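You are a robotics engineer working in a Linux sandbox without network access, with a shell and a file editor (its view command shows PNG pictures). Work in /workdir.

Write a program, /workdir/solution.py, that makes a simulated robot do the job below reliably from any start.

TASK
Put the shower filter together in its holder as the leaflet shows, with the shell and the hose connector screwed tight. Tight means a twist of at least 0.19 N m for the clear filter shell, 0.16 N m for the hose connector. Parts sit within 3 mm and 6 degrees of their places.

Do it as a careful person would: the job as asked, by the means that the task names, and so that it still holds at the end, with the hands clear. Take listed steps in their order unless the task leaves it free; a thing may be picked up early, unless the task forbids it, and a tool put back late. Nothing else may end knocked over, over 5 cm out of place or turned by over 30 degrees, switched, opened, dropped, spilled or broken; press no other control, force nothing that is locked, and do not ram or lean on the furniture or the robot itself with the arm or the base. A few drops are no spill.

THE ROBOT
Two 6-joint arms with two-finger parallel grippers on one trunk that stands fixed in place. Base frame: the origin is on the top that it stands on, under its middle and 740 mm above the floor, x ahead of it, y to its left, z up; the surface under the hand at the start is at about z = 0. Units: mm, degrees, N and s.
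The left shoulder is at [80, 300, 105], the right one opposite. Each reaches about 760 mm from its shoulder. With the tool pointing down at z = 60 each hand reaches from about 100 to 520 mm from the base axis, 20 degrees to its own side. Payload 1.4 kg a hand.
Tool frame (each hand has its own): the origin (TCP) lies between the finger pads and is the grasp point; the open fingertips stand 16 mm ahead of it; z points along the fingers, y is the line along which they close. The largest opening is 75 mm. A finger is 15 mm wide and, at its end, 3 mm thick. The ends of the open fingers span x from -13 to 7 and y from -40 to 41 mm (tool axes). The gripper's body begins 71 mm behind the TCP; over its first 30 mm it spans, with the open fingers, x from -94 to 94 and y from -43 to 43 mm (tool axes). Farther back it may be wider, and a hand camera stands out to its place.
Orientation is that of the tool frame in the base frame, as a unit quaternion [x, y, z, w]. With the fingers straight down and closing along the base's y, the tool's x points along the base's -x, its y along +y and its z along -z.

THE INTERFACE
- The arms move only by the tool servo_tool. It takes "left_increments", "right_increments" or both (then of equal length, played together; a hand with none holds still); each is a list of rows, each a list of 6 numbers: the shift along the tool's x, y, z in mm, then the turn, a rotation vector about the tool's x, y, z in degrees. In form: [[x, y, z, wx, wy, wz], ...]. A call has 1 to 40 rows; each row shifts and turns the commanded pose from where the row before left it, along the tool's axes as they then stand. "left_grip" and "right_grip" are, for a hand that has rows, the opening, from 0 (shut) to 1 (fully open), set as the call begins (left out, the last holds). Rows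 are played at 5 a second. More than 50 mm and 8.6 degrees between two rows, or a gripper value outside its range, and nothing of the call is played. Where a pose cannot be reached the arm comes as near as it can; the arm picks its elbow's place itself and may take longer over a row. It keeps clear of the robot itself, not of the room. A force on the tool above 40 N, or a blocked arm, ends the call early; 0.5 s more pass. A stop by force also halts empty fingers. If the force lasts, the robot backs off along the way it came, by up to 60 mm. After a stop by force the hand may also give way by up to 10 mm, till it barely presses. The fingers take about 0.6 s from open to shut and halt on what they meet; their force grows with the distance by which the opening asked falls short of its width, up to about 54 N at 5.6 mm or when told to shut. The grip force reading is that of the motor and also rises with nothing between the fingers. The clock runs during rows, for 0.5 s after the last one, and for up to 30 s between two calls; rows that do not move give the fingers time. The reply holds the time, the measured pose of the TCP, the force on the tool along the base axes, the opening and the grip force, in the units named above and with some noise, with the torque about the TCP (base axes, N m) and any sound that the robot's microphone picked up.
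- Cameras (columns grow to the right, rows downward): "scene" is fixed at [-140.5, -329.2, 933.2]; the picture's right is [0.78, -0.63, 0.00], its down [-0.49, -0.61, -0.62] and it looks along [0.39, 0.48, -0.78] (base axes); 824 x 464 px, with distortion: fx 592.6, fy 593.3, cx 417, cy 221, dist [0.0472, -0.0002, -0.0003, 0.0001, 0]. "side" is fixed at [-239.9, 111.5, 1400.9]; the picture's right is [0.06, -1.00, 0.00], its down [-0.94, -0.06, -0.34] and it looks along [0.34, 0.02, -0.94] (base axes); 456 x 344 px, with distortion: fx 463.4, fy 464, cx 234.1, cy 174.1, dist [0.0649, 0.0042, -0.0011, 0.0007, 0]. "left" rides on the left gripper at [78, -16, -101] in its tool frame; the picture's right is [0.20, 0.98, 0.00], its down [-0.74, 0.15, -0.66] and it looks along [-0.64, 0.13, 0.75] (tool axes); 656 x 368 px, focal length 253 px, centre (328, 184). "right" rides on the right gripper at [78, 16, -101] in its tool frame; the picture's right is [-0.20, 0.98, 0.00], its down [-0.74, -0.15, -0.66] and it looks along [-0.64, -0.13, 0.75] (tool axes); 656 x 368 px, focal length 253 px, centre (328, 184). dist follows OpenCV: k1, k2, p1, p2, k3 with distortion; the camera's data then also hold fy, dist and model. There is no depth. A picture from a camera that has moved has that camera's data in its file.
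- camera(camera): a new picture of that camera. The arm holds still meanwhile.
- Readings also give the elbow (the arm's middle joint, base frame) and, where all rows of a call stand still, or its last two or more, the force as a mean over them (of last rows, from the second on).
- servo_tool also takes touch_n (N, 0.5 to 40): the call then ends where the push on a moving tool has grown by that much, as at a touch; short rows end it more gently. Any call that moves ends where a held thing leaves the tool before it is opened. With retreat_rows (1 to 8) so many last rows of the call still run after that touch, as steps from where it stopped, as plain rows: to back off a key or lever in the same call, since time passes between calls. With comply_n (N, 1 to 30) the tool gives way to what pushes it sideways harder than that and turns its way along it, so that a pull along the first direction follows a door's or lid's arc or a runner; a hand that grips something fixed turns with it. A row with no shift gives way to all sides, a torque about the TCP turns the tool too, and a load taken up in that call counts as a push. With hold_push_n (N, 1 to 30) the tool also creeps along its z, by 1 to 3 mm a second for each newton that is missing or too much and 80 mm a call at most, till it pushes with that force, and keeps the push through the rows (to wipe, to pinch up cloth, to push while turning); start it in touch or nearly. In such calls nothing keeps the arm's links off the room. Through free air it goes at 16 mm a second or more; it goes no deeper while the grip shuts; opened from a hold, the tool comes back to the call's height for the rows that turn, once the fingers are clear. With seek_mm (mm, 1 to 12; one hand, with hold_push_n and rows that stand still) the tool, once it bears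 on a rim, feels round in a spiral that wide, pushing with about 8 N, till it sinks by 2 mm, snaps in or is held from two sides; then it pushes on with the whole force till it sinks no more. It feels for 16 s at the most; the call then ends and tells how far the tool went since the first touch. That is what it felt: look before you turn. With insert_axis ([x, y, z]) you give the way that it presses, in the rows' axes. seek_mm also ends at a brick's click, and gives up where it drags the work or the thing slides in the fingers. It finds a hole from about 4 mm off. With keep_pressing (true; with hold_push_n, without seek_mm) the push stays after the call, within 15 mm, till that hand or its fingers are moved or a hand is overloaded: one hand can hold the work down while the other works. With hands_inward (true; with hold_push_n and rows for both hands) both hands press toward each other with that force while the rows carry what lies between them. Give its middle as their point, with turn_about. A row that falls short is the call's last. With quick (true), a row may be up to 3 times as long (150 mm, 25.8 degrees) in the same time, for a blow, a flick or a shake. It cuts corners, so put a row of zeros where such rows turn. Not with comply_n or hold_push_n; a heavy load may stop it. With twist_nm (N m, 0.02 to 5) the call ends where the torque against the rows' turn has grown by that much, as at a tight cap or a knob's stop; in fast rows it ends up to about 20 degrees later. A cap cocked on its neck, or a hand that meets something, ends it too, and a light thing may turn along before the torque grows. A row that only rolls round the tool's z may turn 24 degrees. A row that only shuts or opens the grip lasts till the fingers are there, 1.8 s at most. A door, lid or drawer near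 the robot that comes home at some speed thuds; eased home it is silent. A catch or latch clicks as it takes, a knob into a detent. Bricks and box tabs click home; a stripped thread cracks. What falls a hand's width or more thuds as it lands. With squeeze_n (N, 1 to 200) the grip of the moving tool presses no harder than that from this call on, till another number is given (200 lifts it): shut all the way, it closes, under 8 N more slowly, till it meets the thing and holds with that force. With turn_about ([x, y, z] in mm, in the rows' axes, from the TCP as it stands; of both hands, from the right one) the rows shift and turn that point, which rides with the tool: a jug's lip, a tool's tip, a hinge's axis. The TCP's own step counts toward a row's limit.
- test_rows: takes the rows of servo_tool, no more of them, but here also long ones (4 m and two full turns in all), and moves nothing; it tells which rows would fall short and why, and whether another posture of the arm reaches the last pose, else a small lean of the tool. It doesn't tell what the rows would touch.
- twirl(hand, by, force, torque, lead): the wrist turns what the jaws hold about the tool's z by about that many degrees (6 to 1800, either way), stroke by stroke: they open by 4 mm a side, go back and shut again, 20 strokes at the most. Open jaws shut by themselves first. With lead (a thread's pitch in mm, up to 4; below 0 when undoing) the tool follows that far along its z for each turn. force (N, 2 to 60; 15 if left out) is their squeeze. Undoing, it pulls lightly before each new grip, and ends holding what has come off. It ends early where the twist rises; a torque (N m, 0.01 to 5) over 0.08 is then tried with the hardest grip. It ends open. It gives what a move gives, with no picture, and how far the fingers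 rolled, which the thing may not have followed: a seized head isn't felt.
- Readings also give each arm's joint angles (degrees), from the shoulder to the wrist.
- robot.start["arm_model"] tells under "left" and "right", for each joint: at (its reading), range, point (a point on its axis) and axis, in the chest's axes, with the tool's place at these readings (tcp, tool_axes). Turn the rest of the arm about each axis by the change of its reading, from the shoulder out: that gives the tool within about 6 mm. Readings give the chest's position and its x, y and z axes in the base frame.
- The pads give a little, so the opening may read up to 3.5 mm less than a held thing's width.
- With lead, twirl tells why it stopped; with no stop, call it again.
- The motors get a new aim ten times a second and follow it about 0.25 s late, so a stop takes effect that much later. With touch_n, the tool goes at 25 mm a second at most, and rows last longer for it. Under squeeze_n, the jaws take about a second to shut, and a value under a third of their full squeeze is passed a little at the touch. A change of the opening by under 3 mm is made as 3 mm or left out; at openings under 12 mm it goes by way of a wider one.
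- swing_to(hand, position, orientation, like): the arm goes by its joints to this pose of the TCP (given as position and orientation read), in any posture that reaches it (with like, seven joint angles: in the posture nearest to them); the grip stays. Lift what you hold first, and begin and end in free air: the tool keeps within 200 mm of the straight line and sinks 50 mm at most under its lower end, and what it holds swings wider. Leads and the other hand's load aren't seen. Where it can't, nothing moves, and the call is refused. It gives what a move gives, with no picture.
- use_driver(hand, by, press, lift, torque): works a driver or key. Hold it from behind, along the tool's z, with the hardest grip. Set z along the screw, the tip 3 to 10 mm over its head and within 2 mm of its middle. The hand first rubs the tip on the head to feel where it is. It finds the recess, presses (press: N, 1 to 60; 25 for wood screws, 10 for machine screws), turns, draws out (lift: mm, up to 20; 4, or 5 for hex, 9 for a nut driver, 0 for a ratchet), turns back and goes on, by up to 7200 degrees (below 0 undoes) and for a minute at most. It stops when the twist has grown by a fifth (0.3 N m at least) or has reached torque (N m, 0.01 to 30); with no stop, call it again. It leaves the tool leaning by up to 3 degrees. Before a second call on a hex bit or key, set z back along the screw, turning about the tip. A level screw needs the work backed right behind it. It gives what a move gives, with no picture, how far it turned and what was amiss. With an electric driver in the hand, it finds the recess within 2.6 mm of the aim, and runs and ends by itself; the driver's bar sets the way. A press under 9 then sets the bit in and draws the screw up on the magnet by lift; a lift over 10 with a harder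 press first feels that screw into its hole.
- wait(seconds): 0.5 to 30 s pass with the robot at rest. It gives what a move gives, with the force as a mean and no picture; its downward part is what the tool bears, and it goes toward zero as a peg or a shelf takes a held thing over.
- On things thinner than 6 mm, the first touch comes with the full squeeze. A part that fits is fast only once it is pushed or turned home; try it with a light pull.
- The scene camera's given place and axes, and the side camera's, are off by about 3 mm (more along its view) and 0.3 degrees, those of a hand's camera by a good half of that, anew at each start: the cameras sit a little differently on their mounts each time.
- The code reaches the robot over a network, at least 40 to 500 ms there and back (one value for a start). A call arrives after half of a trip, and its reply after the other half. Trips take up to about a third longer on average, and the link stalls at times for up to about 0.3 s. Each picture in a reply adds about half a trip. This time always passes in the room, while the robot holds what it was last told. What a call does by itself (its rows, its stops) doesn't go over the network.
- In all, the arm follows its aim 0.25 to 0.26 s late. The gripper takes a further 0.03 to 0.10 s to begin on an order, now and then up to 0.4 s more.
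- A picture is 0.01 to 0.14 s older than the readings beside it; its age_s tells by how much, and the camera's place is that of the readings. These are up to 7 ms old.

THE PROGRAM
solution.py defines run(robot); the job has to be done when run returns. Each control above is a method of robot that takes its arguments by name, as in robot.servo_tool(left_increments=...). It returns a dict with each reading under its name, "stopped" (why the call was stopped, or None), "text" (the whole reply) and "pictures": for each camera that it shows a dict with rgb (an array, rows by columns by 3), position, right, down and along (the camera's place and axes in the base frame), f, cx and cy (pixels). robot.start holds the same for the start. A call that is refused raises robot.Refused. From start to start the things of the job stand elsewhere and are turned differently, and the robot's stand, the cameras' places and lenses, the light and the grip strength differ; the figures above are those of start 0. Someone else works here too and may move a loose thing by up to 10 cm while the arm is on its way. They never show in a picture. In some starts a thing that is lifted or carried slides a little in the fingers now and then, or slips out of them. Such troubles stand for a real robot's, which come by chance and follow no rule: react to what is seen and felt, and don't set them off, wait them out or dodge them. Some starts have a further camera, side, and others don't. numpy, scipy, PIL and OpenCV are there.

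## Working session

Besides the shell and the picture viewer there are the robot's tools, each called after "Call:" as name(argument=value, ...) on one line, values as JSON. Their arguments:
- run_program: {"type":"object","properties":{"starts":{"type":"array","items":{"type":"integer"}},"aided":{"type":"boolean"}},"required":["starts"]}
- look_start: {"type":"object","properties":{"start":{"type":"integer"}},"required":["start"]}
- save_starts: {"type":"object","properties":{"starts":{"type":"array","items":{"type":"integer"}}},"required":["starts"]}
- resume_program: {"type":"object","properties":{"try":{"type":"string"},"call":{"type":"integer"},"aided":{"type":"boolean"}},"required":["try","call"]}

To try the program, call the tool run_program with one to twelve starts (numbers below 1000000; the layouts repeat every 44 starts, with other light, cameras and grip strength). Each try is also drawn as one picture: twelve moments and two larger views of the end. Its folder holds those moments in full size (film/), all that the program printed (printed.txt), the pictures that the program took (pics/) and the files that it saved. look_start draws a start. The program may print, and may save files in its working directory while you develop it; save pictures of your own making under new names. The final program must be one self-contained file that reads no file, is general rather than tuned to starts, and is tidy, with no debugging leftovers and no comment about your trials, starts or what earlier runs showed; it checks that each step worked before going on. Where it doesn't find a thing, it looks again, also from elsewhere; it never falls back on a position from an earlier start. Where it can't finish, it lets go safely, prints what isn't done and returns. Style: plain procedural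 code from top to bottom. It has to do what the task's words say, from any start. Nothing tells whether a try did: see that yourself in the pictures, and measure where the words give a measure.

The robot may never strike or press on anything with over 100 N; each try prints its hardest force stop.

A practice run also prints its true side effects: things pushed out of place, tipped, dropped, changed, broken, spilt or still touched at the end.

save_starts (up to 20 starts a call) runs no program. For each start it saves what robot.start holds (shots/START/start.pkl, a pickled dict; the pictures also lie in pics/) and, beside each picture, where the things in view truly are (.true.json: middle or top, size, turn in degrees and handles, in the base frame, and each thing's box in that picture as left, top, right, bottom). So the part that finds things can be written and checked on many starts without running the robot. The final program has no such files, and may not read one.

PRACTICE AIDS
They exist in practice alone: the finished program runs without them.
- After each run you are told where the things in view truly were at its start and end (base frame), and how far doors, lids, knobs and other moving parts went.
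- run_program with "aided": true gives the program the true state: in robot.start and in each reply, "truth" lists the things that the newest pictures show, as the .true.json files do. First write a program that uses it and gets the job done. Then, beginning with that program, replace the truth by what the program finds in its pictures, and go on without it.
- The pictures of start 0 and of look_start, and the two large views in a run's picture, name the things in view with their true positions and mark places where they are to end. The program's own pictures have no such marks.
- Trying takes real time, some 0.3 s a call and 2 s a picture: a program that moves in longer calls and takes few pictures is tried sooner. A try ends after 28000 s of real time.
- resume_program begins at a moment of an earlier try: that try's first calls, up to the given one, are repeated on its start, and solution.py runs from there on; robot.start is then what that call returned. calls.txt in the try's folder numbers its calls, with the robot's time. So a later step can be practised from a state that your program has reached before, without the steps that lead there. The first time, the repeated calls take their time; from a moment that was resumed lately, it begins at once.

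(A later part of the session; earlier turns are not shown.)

```bash
cd /workdir && cat lib/f_job.py
```

```text
# ---------------------------------------------------------------- planning a grip

TILTS = np.array([15, 20, 10, 25, 30, 0, 40, 45, 50, 55, 60, 70, 80, 90, 105, 120, 135, 150,
                  -10, -20, -30, -40, -50, -60, -75, -90, -110, -130, -150])
AROUND = np.arange(0, 360, 10)
STANDOFF = 50.0
EMPTY = 6.0


def grip_on(name, tilt):
    """The tool's pose on a part, leaning by so many degrees from the part's axis."""
    depth = PAD_MIDDLE + 3 * abs(np.sin(np.radians(tilt))) * UP
    return frame(SHAPES[name].hold * UP, turn(1, -tilt) @ DOWNWARD) @ frame(-depth)


def open_for(name):
    return min(SHAPES[name].width + 18, FULL_OPENING)


def awkwardness(hand, poses, opening, close):
    """The cost of each run of tool poses (runs by poses): near joint stops, near things, or twisted."""
    q = joints_for(hand, poses)
    room = joint_room(hand, q).min(1)
    cost = np.full(len(poses), np.inf)
    fit = (room > 2.5) & (poses[..., 2, 2].max(1) < 0.3)
    if fit.any():
        gap = clearance(hand, q[fit], opening, close=close, planned=True).min(1)
        cost[fit] = (1.5 * np.maximum(10 - room[fit], 0) + 0.5 * np.maximum(16 - gap, 0) ** 2
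                     + np.where(gap < 4.5, np.inf, 0) + 0.4 * np.maximum(q[fit, -1, 1] - 35, 0)
                     + 0.08 * np.abs(q[fit, -1, 4]) + 0.04 * np.abs(q[fit, -1, 5]))
    return cost


def on_holder(pose):
    return norm(pose[:2, 3] - job.things["holder"][:2, 3]) < 25 and pose[2, 3] > 35


def best_grasp(hand, name, rests, grip, close=()):
    """The cheapest tool pose with this grip on a part at any of these resting poses, and its cost."""
    poses = (rests[:, None] @ spin(AROUND) @ grip).reshape(-1, 4, 4)
    poses = poses[np.abs(poses[:, 2, 1]) < 0.3]
    runs = np.stack([poses @ frame([0, 0, -STANDOFF]), rise(20.0) @ poses, poses], 1)
    close = [name, "table", *close] + (["holder"] + job.seated if on_holder(rests[0]) else [])
    costs = awkwardness(hand, runs, open_for(name), close) + 150 * np.abs(poses[:, 2, 1])
    return poses[costs.argmin()], costs.min()


def best_seating(hand, name, grip):
    """The cheapest tool pose with this grip on a part at its seat, and its cost. A screwed part needs room to turn."""
    part = SHAPES[name]
    poses = job.things["holder"] @ rise(part.seat) @ spin(AROUND) @ grip
    runs = rise(np.linspace(part.gates[0][0] - part.seat + 18, 0, 3)) @ poses[:, None]
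    if name in SCREWED:
        turned = [np.roll(rise(part.thread) @ poses, steps, 0) for steps in (2, 4, 6, 8)]
        runs = np.concatenate([np.stack(turned, 1), runs], 1)
    costs = awkwardness(hand, runs, open_for(name), ["holder"] + job.seated)
    return poses[costs.argmin()], costs.min()


def seating_cost(hand, name, tilt):
    """What speaks against seating a part with this grip, in which it may come to sit some degrees askew."""
    part = SHAPES[name]
    leaning = 0.4 * abs(tilt - 15) + (25 if tilt < 0 else 0) + 4 * max(abs(tilt) - 25, 0)
    pose, cost = best_seating(hand, name, grip_on(name, tilt))
    askew = np.array([rise(lift) @ pose @ inv(grip_on(name, tilt)) @ grip_on(name, tilt + off)
                      for off in (-6, 6) for lift in (0.0, part.gates[0][0] - part.seat + 18)])
    cramped = joint_room(hand, joints_for(hand, askew)).min() < 2.5
    return cost + leaning + 15 * cramped + np.fmax(joints_for(hand, pose)[1] - 35, 0)


def free_spots(name):
    """Free places on the table from which a hand can well take a standing part to its seat, with their costs."""
    places = np.array([(x, y, 0.0) for x in range(150, 451, 50) for y in range(-450, 451, 50)])
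    room = np.min([distance_to(other, pose, places + 10 * UP) - (40 if other == "holder" else 0)
                   for other, pose in job.things.items() if other != name], 0)
    room = np.minimum(room, np.minimum(places[:, :2] - bench()[0], bench()[1] - places[:, :2]).min(1) - 60)
    costs = np.full(len(places), np.inf)
    for hand in job.hands:
        seating, tilt = min((seating_cost(hand, name, tilt), tilt) for tilt in TILTS[:7])
        for i in np.flatnonzero((room > 70) & (np.abs(norm(places - foot(hand), axis=1) - 350) < 90)):
            costs[i] = min(costs[i], seating + best_grasp(hand, name, frame(places[i:i + 1]), grip_on(name, tilt))[1])
    costs += 0.5 * np.maximum(140 - room, 0) + 0.02 * norm(places - job.things["holder"][:3, 3], axis=1)
    return [(places[i], costs[i]) for i in np.argsort(costs) if np.isfinite(costs[i])]


def best_parking(hand, name, grip, spots):
    """Where a part in this grip is best put down: standing, leaning so that it rights itself, or else lying."""
    best, least = None, np.inf
    ways = [(resting(name, 0), 0)]
    ways += [(spin(AROUND[::3]) @ grounded(name, frame(axes=turn(1, lean))), 20 + lean) for lean in SHAPES[name].leans]
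    lying = resting(name, SHAPES[name].rests[1])[0]
    ways += [(spin([angle, -angle]) @ lying, 120 + 0.3 * angle) for angle in (10, 45, 90, 135, 170)]
    spots = [spot for spot in spots if 230 < norm(spot[0] - foot(hand)) < 500][:10]
    for rests, penalty in ways:
        for place, cost in spots:
            if cost + penalty < least:
                facing = frame(place) @ spin(np.degrees(np.arctan2(*(foot(hand) - place)[1::-1])))
                pose, more = best_grasp(hand, name, facing @ rests, grip)
                if cost + penalty + more < least:
                    best, least = pose, cost + penalty + more
    return best, least


def plan_grip(name, direct=True, close=()):
    """How best to take a part: straight to its seat, or first to a spot on the table from where that is easier."""
    rests = job.things[name][None]
    if name in ("core", "sleeve") and not upright(rests[0]):
        rests = np.stack([rests[0], rests[0] @ frame(SHAPES[name].height * UP, DOWNWARD)])
    grasps = [(hand, tilt, *best_grasp(hand, name, rests, grip_on(name, tilt), close))
              for hand in job.hands for tilt in TILTS]
    grasps = [(hand, tilt, pose,
               cost + sum(10 + 30 * (abs(tilt - then) < 12) for used, then in job.tried[name] if used == hand))
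              for hand, tilt, pose, cost in grasps if np.isfinite(cost)]
    grasps.sort(key=lambda grasp: grasp[3])
    plan = SimpleNamespace(cost=np.inf)
    for hand, tilt, pose, cost in grasps:
        if direct and cost < plan.cost and (cost := cost + seating_cost(hand, name, tilt)) < plan.cost:
            plan = SimpleNamespace(cost=cost, hand=hand, tilt=tilt, pose=pose, direct=True)
    if plan.cost > 60:
        spots = free_spots(name)
        for hand, tilt, pose, cost in grasps:
            cost += 25 + 0.1 * abs(tilt - 15)
            if cost < plan.cost:
                cost += best_parking(hand, name, grip_on(name, tilt), spots)[1]
            if cost < plan.cost:
                plan = SimpleNamespace(cost=cost, hand=hand, tilt=tilt, pose=pose, direct=False)
    return plan


# ---------------------------------------------------------------- taking a part and putting it down

def load_pose(hand):
    return true_tool(hand) @ job.arms[hand].load[1]


def still_holds(hand):
    """Whether the shut fingers have their load yet. A lost one is to be sought near the hand."""
    arm = job.arms[hand]
    if arm.opening < EMPTY:
        job.last_seen[arm.load[0]], arm.load = load_pose(hand)[:3, 3], None
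    return arm.load is not None


def see_load(view):
    """Measures how the part sits in the fingers, where it may have slid or turned."""
    arm = job.arms[view.camera]
    name, held = arm.load
    if not still_holds(view.camera):
        raise Trouble("the %s has slipped out of the fingers" % name)
    tool = view.pose @ inv(arm.mount @ nudge(arm.errors[3]))
    fits = []
    for angles, slides, spread in (((-10, 0, 10), [0], [3, 1.5, 2, 0.7, 3, 0.01]),
                                   (range(-30, 31, 10), range(-10, 41, 5), [8, 1.5, 25, 0.7, 15, 0.01])):
        trials = [tool @ frame(PAD_MIDDLE, turn(1, angle)) @ frame(-PAD_MIDDLE) @ held @ rise(-slide)
                  for angle in angles for slide in slides]
        fits.append(locate(view, name, tool @ held, spread, 12, trials))
    turned = norm(nudge_of(inv(fits[0].pose) @ fits[1].pose)[3:])
    fit = fits[int(fits[1].support > (1.08 + 0.025 * turned) * fits[0].support)]
    if fit.support < 0.1:
        raise Trouble("the %s cannot be made out in the fingers" % name)
    arm.load = name, inv(tool) @ fit.pose


def confirm(hand, name, slack):
    """Measures a loose part once more from where the hand is. Returns how far off it is, which is inf if it is gone."""
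    view, before = look(hand), job.things[name]
    merit = see_part(view, name, slack)
    there = merit > 0.5 or recognise(view, name) or merit > -0.1
    shift = norm(middle_of(name, job.things[name]) - middle_of(name, before))
    if merit > 0.5:
        return shift
    if there and shift < 14:
        job.things[name] = before
        return 0.0
    return np.inf


def take(name, plan):
    """Picks a part up."""
    hand, part, arm, moved = plan.hand, SHAPES[name], job.arms[plan.hand], "the %s has moved" % name
    job.things[name] = plan.pose @ inv(grip_on(name, plan.tilt))
    park(other_hand(hand))
    travel(hand, joints_for(hand, plan.pose @ frame([0, 0, -STANDOFF])), open_for(name), within=2.0)
    for back in (STANDOFF - 8, 0.0):
        shift = 0.0 if on_holder(job.things[name]) else confirm(hand, name, 20 if back else 6)
        pose = job.things[name] @ grip_on(name, plan.tilt)
        free = back and clearance(hand, joints_for(hand, pose), open_for(name), close=[name, "table"]) > 0
        if shift > (30 if free else 14):
            if moved in job.troubles:
                job.tried[name].append((hand, plan.tilt))
            if not back:
                withdraw(hand)
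            raise Trouble(moved)
        if back:
            glide(hand, pose @ frame([0, 0, -back]), within=2.0)
            glide(hand, pose, step=7.0)
    settle(hand, joints_for(hand, pose), 0.8)
    width = set_grip(hand, 0, part.squeeze, rows=7)
    if not part.width - 3.3 < width < part.width + 3:
        job.tried[name].append((hand, plan.tilt))
        set_grip(hand, open_for(name))
        withdraw(hand)
        raise Trouble("the fingers missed the " + name)
    held = inv(true_tool(hand)) @ job.things.pop(name)
    held[1, 3] -= (held @ rise(part.hold))[1, 3]
    arm.load = name, held
    glide(hand, rise(20.0) @ true_tool(hand))
    see_load(look(hand))


def withdraw(hand):
    """Backs the open hand off what it stands round."""
    tool = true_tool(hand)
    ways = [tool @ frame([0, 0, -40]), tool @ frame([0, 0, -20]), rise(30.0) @ tool,
            rise(12.0) @ tool @ frame([0, 0, -12]), tool_pose(hand, lifted(hand, true_joints(hand), 45.0))]
    q = joints_for(hand, np.array(ways))
    merit = np.minimum(clearance(hand, q, job.arms[hand].opening), 8) + np.where(joint_room(hand, q) > 1, 0, -np.inf)
    if np.isfinite(merit.max()):
        glide(hand, ways[merit.argmax()])


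def let_go(hand):
    """Opens the fingers round the load and backs off."""
    name, pose = job.arms[hand].load[0], load_pose(hand)
    job.arms[hand].load = None
    job.things.setdefault(name, pose)
    set_grip(hand, SHAPES[name].width + (8 if name == "strainer" else 16), rows=5)
    withdraw(hand)


def put_down(hand):
    """Puts the load on a free spot of the table."""
    name = job.arms[hand].load[0]
    pose, cost = best_parking(hand, name, inv(job.arms[hand].load[1]), free_spots(name))
    if not np.isfinite(cost):
        raise Trouble("there is no free spot for the " + name)
    rest = pose @ job.arms[hand].load[1]
    travel(hand, joints_for(hand, rise(20.0) @ pose))
    see_load(look(hand))
    pose = rest @ inv(job.arms[hand].load[1])
    glide(hand, rise(8.0) @ pose, step=5.0)
    dip(hand, rest[2, 3] - 7)
    job.things[name] = frame([*load_pose(hand)[:2, 3], rest[2, 3]], rest[:3, :3])
    let_go(hand)


# ---------------------------------------------------------------- seating a part

HOVER = 7.0


def tool_for(hand, place, lean=0.0):
    """The tool's pose that holds the load, turned as it is, with its foot at this place: upright or leaning outward."""
    facing = turn(2, true_joints(hand)[0])
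    axes = facing @ turn(1, lean) @ facing.T @ turn(2, heading_of(load_pose(hand)))
    return frame(place, axes) @ inv(job.arms[hand].load[1])


def seat_of(name):
    return job.things["holder"] @ rise(SHAPES[name].seat)


def see_seated(view, name, up=1.2):
    """The fit of a part that is to sit in the holder."""
    return locate(view, name, seat_of(name), [1.2, 1.2, up, 0.3, 0.3, 0.01], 6)


def line_up(hand, height, onto, within, offset):
    """Brings the load's foot just over what it goes onto, so that a dip of the shoulder sets it there upright."""
    arm, shift = job.arms[hand], np.zeros(3)
    for attempt in range(5):
        view = look(hand)
        sight_holder(view)
        see_load(view)
        top = job.things["holder"][:3, 3] + height * UP
        if onto != "holder":
            fit = see_seated(view, onto)
            if fit.support > 0.2 and fit.points > 20:
                shift = (apply(fit.pose, SHAPES[onto].height * UP[None])[0] - top) * [1, 1, 0]
            elif fit.support < 0.08 and fit.points > 35 and not attempt:
                raise Trouble("the %s is not in its place" % onto)
        sweep = slopes_at(hand, arm.load[1][:3, 3])[:, 1]
        place = top + shift + offset + HOVER * sweep / sweep[2]
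        off = -aside(hand, arm.load[1][:3, 3], place)[0]
        pose = tool_for(hand, place + 2 * UP, (HOVER + 2) / sweep[2])
        leaning = norm(nudge_of(inv(true_tool(hand)) @ pose)[3:]) > 1.8
        print("   off", off.round(2), "tilt", np.degrees(load_pose(hand)[:2, 2]).round(1))
        if norm(off[:2]) < within and abs(off[2]) < 4 and not leaning:
            break
        if off[2] > 7 or leaning:
            glide(hand, pose, step=6.0)
        trim(hand, arm.load[1][:3, 3], place, 0.75 * within, 3.0)
        print("   trimmed", -aside(hand, arm.load[1][:3, 3], place)[0].round(2))


def dip(hand, height):
    """Lowers or lifts the load's foot by the shoulder alone, which keeps it on its line. Returns the height reached."""
    fall = (height - load_pose(hand)[2, 3]) / slopes_at(hand, job.arms[hand].load[1][:3, 3])[2, 1]
    go(hand, true_joints(hand) + np.outer(np.linspace(0, fall, 7)[1:], np.eye(6)[1]), free=False)
    print("   dip", load_pose(hand)[:3, 3].round(1), height, job.reply.get(hand + "_mean force"))
    return load_pose(hand)[2, 3]


def lower(hand, height, step):
    """Lowers the load in steps along the holder's axis, till it is at that height or rests on something."""
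    start, place = load_pose(hand)[:3, 3], job.things["holder"][:3, 3] + height * UP
    for goal in np.linspace(start, place, int(max(start[2] - height, 0) / step) + 2)[1:]:
        glide(hand, tool_for(hand, goal), step=4.0, free=False)
        print("   low", (load_pose(hand)[:3, 3] - goal).round(1), round(goal[2], 1), job.reply.get(hand + "_mean force"))
< truncated lines 310-330 >
... """Brings the load to its place in the holder and lets go of it."""
    arm = job.arms[hand]
    name, part = arm.load[0], SHAPES[arm.load[0]]
    if not on_holder(load_pose(hand)):
        pose, cost = best_seating(hand, name, inv(arm.load[1]))
        if not np.isfinite(cost):
            raise Trouble("the hand cannot reach the holder with the " + name)
        above = joints_for(hand, rise(part.gates[0][0] - part.seat + np.array([42, 34, 26, 18])) @ pose)
        travel(hand, above[(joint_room(hand, above) > 2).argmax()])
    for number, (height, onto, within) in enumerate(part.gates):
        if load_pose(hand)[2, 3] > height - 3:
            if number:
                lower(hand, height + HOVER + 3, 25.0)
            pass_gate(hand, height, onto, within)
    if name not in SCREWED:
        lower(hand, part.seat - 5, 12.0)
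    job.things[name] = job.things["holder"] @ rise(part.seat + (part.thread if name in SCREWED else 0))
    job.seated.append(name)
    let_go(hand)


def coloured(view, name, pose):
    """How much a picture has a part's look where its upper half is at this pose."""
    if not hasattr(view, "like"):
        sort_colours(view)
    top = hulls(name)[-1]
    top[:, 2] = np.maximum(top[:, 2], SHAPES[name].height / 2)
    mask = paint(view, np.zeros_like(view.free), [top], pose) * view.free
    return (view.like[name] * mask).sum() / max(mask.sum(), 1)


def seek_on_holder(view, name):
    """The fit of a part anywhere over its seat, and whether the picture bears it out."""
    part = SHAPES[name]
    trials = seat_of(name) @ rise(np.arange(0, part.gates[0][0] - part.seat + 5, 8.0))
    fit = max((locate(view, name, trial, [5, 5, 5, 6, 6, 0.01], 12) for trial in trials), key=lambda fit: fit.support)
    return fit, fit.support > 0.25 and coloured(view, name, fit.pose) > 0.5


def review_stack(view):
    """Checks the open stack from the top down. A part that lies on the holder but not in its place counts as loose."""
    for name in PARTS[len(job.seated)::-1]:
        if name in job.things and not on_holder(job.things[name]):
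            continue
        if name in SCREWED and name in job.seated:
            return
        if name not in SCREWED:
            fit = see_seated(view, name, 4.0)
            print("   review", name, round(fit.support, 2), round(coloured(view, name, fit.pose), 2), fit.pose[2, 3] - SHAPES[name].seat)
            if fit.support > 0.25 and fit.pose[2, 3] < SHAPES[name].seat + 3 and coloured(view, name, fit.pose) > 0.5:
                job.seated = PARTS[:PARTS.index(name) + 1]
                job.things.update({part: seat_of(part) for part in job.seated})
                return
        job.seated = PARTS[:PARTS.index(name)]
        job.things.pop(name, None)
        fit, there = seek_on_holder(view, name)
        if there:
            job.things[name] = fit.pose
            return


def view_stack(hand):
    """A picture of what stands in the holder, with its camera placed by the holder itself."""
    q = viewpoint(hand, job.things["holder"][:3, 3] + 70 * UP, 190)
    if q is None:
        raise Trouble("there is no view of the holder")
    park(other_hand(hand))
    travel(hand, q, FULL_OPENING)
    view = look(hand)
    if sight_holder(view):
        seen = view.pose @ job.arms[hand].sightings[-1][2]
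        view.pose = frame(job.things["holder"][:3, 3] - seen[:3, 3]) @ view.pose
    return view


# ---------------------------------------------------------------- screwing

def swing(hand, axis, grip, first, last, sink=(0.0, 0.0), step=6.0, **options):
    """Turns the tool round an upright axis from one angle to another."""
    count = int(abs(last - first) / step) + 2
    path = joints_for(hand, axis @ rise(-np.linspace(*sink, count)) @ spin(np.linspace(first, last, count)) @ grip)[1:]
    if joint_room(hand, path).min() < -2:
        raise Trouble("the arm does not reach round the holder")
    return follow(hand, path, **options)


def start_thread(hand):
    """Turns the load onto its thread and tries it with a light pull. Returns whether it holds."""
    grip, pose = inv(job.arms[hand].load[1]), load_pose(hand)
    axis, angle = frame(pose[:3, 3]), heading_of(pose)
    swing(hand, axis, grip, angle, angle - 80, (4.0, 5.0), free=False)
    height = load_pose(hand)[2, 3]
    print("   started", load_pose(hand)[:3, 3].round(1), job.reply[hand + "_ft_torque"])
    if dip(hand, height + 11) < height + 4:
        return True
    swing(hand, rise(11.0) @ axis, grip, angle - 80, angle)
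    return False


def plan_strokes(name):
    """The hand, grip, starting angle and span that suit best for screwing a part."""
    plans = []
    for hand in job.hands:
        for tilt in TILTS[:7]:
            poses = job.things["holder"] @ rise(SHAPES[name].seat) @ spin(-AROUND) @ grip_on(name, tilt)
            runs = np.stack([rise(SHAPES[name].thread) @ poses, poses], 1)
            free = awkwardness(hand, runs, open_for(name), ["holder"] + job.seated) < 70
            steps = np.array([np.append(np.roll(free, -i), False).argmin() - 1 for i in range(len(free))])
            span = min(10 * steps.max(), 150)
            start = -AROUND[steps.argmax()] - (10 * steps.max() - span) / 2
            plans.append((span - 2 * abs(tilt - 10), hand, tilt, start, span))
    _, hand, tilt, start, span = max(plans)
    if span < 30:
        raise Trouble("no hand has room to turn the " + name)
    return hand, grip_on(name, tilt), start, span


def tighten(hand, name, grip, start):
    """Turns a part on in small steps with the hardest grip. Returns whether it came tight."""
    for angle in start - np.arange(0, 40, 2.0):
        swing(hand, job.things[name], grip, angle, angle - 2.0, free=False, rest=2)
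        print("   tight", angle - start, job.reply[hand + "_ft_torque"], job.reply[hand + "_finger_force"], round(heading_of(inv(job.things[name]) @ true_tool(hand) @ inv(grip)) - start, 1) % 360 - 360)
        if job.reply[hand + "_ft_torque"][2] > SHAPES[name].tight:
            return True
    return False


def screw(name):
    """Screws a part down stroke by stroke, till it is tight."""
    part = SHAPES[name]
    hand, grip, start, span = plan_strokes(name)
    park(other_hand(hand))
    goal = joints_for(hand, job.things[name] @ spin(start) @ grip)
    travel(hand, lifted(hand, goal, part.height - part.hold + 18), open_for(name), within=2.0)
    sight_holder(look(hand))
    go(hand, joint_line(hand, [true_joints(hand), goal], 0.4))
    resists, done = False, False
    for _ in range(int(1.8 * 360 * part.thread / part.pitch / span) + 4):
        settle(hand, joints_for(hand, job.things[name] @ spin(start) @ grip), 1.5)
        missed = abs(set_grip(hand, 0, 200 if resists else part.running, rows=6) - part.width + 1) > 4
        if missed:
            break
        if resists:
            done = resists = tighten(hand, name, grip, start)
        else:
            resists = bool(swing(hand, job.things[name], grip, start, start - span, (0.0, 1.0), 5.0,
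                                 free=False, twist_nm=0.15))
            resists |= job.reply[hand + "_ft_torque"][2] > 0.22
        turned = (start - heading_of(inv(job.things[name]) @ true_tool(hand) @ inv(grip)) + 90) % 360 - 90
        print("  stroke", round(turned), resists, job.arms[hand].opening, job.reply[hand + "_finger_force"], job.reply[hand + "_ft_torque"], job.things[name][2, 3], (inv(job.things[name]) @ true_tool(hand) @ inv(grip))[:3, 3])
        height = max(job.things[name][2, 3] - part.pitch * turned / 360, part.seat)
        job.things[name] = job.things["holder"] @ rise(height)
        set_grip(hand, open_for(name), rows=4)
        if done:
            break
        swing(hand, job.things[name], grip, start - turned, start, step=8.0)
    set_grip(hand, open_for(name), rows=2)
    withdraw(hand)
    fit = seek_on_holder(view_stack(hand), name)[0]
    lacking = fit.pose[2, 3] - part.seat
    print("   screwed", name, done, round(fit.support, 2), round(lacking, 1))
    if fit.support < 0.18:
        job.seated.remove(name)
        raise Trouble("the %s is no longer on the holder" % name)
    job.things[name] = seat_of(name) @ rise(max(lacking, 0))
    if done and lacking < 4:
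        job.tight.append(name)
    elif lacking > part.thread - 2 and not missed:
        job.seated.remove(name)
        raise Trouble("the %s has not taken its thread" % name)
    else:
        raise Trouble("the %s has not come tight" % name)


# ---------------------------------------------------------------- the job

PATIENCE = 6


def way_out(name, direct):
    """For a part that no hand gets at: a neighbour to move first, or else a grip that wedges the fingertips in."""
    things = job.things
    gaps = {other: norm(middle_of(other, things[other]) - middle_of(name, things[name]))
            for other in PARTS if other in things and other != name and other not in job.seated}
    near = [other for other in sorted(gaps, key=gaps.get) if gaps[other] < 170]
    job.things = {other: pose for other, pose in things.items() if other not in near}
    helps = np.isfinite(plan_grip(name, direct).cost)
    job.things = things
    for other, straight, close in [(other, False, ()) for other in near if helps] + [(name, direct, ["fingertips"])]:
        plan = plan_grip(other, straight, close)
        if np.isfinite(plan.cost):
            return other, plan
    if not on_holder(job.things[name]):
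        job.passed.append((name, job.things.pop(name)[:3, 3]))
    raise Trouble("no hand can take the " + name)


def fetch(name, direct=True):
    """Finds a part, takes it and either seats it or puts it where it is easier to take."""
    if name in job.things and not on_holder(job.things[name]):
        plan = plan_grip(name, direct)
        job.last_seen[name] = job.things[name][:3, 3]
        inspect(name, plan.hand if np.isfinite(plan.cost) else nearer_hand(job.things[name][:3, 3]))
    if name not in job.things:
        find(name)
    plan = plan_grip(name, direct)
    if not np.isfinite(plan.cost):
        name, plan = way_out(name, direct)
    print(" plan", name, plan.hand, plan.tilt, plan.direct, round(plan.cost), "upright" if upright(job.things[name]) else "lying")
    take(name, plan)
    if not plan.direct:
        put_down(plan.hand)
        job.tried[name] = []
        return
    job.tried[name].append((plan.hand, plan.tilt))
    seat(plan.hand)
    if name not in SCREWED:
        review_stack(view_stack(plan.hand))


def crowded_parts():
    """The parts that would be hard to take once the parts before them stand in the holder."""
    loose, crowded = job.things, []
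    for number, name in enumerate(PARTS):
        job.things = {other: pose for other, pose in loose.items() if other not in PARTS[:number]}
        job.seated = []
        now = plan_grip(name).cost
        job.seated = PARTS[:number]
        job.things.update({other: loose["holder"] @ rise(SHAPES[other].seat) for other in job.seated})
        if not plan_grip(name).cost < now + 45:
            crowded.append(name)
    job.things, job.seated = loose, []
    return crowded


def clear_away(hand):
    """Lifts the load off the holder, if it is there, and puts it on the table."""
    if on_holder(load_pose(hand)):
        top = SHAPES[job.arms[hand].load[0]].gates[0][0]
        glide(hand, tool_for(hand, job.things["holder"][:3, 3] + (top + 18) * UP), step=5.0)
    put_down(hand)


def set_down(hand):
    """Lowers the load right where it is, till it rests on something."""
    for _ in range(40):
        height = load_pose(hand)[2, 3]
        if dip(hand, height - 12) > height - 4:
            break


def unload(hand):
    """Frees a hand of its load without dropping it: on a free spot, or else right where it is."""
    arm = job.arms[hand]
    for step in (clear_away, set_down, let_go):
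        if arm.load:
            attempt(set_grip, hand, 0, SHAPES[arm.load[0]].squeeze, 8)
        if arm.load and still_holds(hand):
            attempt(step, hand)


def recover():
    """After a step that failed: frees the hands, and looks at what stands in the holder."""
    for hand in SIDE:
        unload(hand)
    review_stack(view_stack(job.hands[0]))


def attempt(step, *arguments):
    """Runs a step. Returns whether it went through."""
    try:
        step(*arguments)
        return True
    except (Trouble, ValueError, job.robot.Refused) as trouble:
        print("Trouble:", trouble)
        job.troubles.append(str(trouble))
        return False


def make_room():
    """Moves the parts aside that the growing stack would shut in."""
    for _ in range(6):
        for name in PARTS:
            if name not in job.things:
                find(name)
        crowded = crowded_parts()
        if not crowded:
            break
        if not attempt(fetch, crowded[0], False):
            attempt(recover)


def assemble():
    """Seats and screws the parts in the leaflet's order, till all is done or the same trouble keeps coming back."""
    for _ in range(45):
        loose = [name for name in PARTS if name not in job.seated]
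        slack = [name for name in SCREWED if name in job.seated and name not in job.tight]
        if not loose and not slack or job.troubles and job.troubles.count(job.troubles[-1]) >= PATIENCE:
            break
        if not (attempt(screw, slack[0]) if slack else attempt(fetch, loose[0])):
            attempt(recover)


def prepare(robot):
    """Sets up what is known before anything has been seen."""
    job.robot, job.things, job.last_seen, job.passed, job.seated, job.tight = robot, {}, {}, [], [], []
    job.cameras = [camera for camera in robot.start["pictures"] if camera not in SIDE]
    job.tried, job.demands, job.troubles = {name: [] for name in PARTS}, dict.fromkeys(PARTS, 1.0), []
    job.unknowns, job.shift, job.arms, job.hands = np.zeros(51), np.eye(4), {}, list(SIDE)
    for hand in SIDE:
        pose, picture = read_pose(robot.start, hand), robot.start["pictures"][hand]
        q = joints_for(hand, pose)
        job.arms[hand] = SimpleNamespace(q=q, aim=q, heading=np.zeros(6), drag=USUAL_DRAG.copy(), astray=False,
                                         load=None, opening=robot.start[hand + "_grip_width"],
                                         errors=USUAL_ERRORS.copy(), mount=inv(pose) @ picture_pose(picture),
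                                         sightings=[], barred=[])
        job.arms[hand].open_view = make_view(picture, hand)


def run(robot):
    prepare(robot)
    if attempt(survey):
        attempt(make_room)
        assemble()
    for hand in SIDE:
        unload(hand)
        attempt(park, hand)
    undone = ["the %s is not in place" % name for name in PARTS if name not in job.seated]
    undone += ["the %s is not tight" % name for name in SCREWED if name in job.seated and name not in job.tight]
    print("Not done: " + "; ".join(undone) if undone else "The filter is together and screwed tight.")
```

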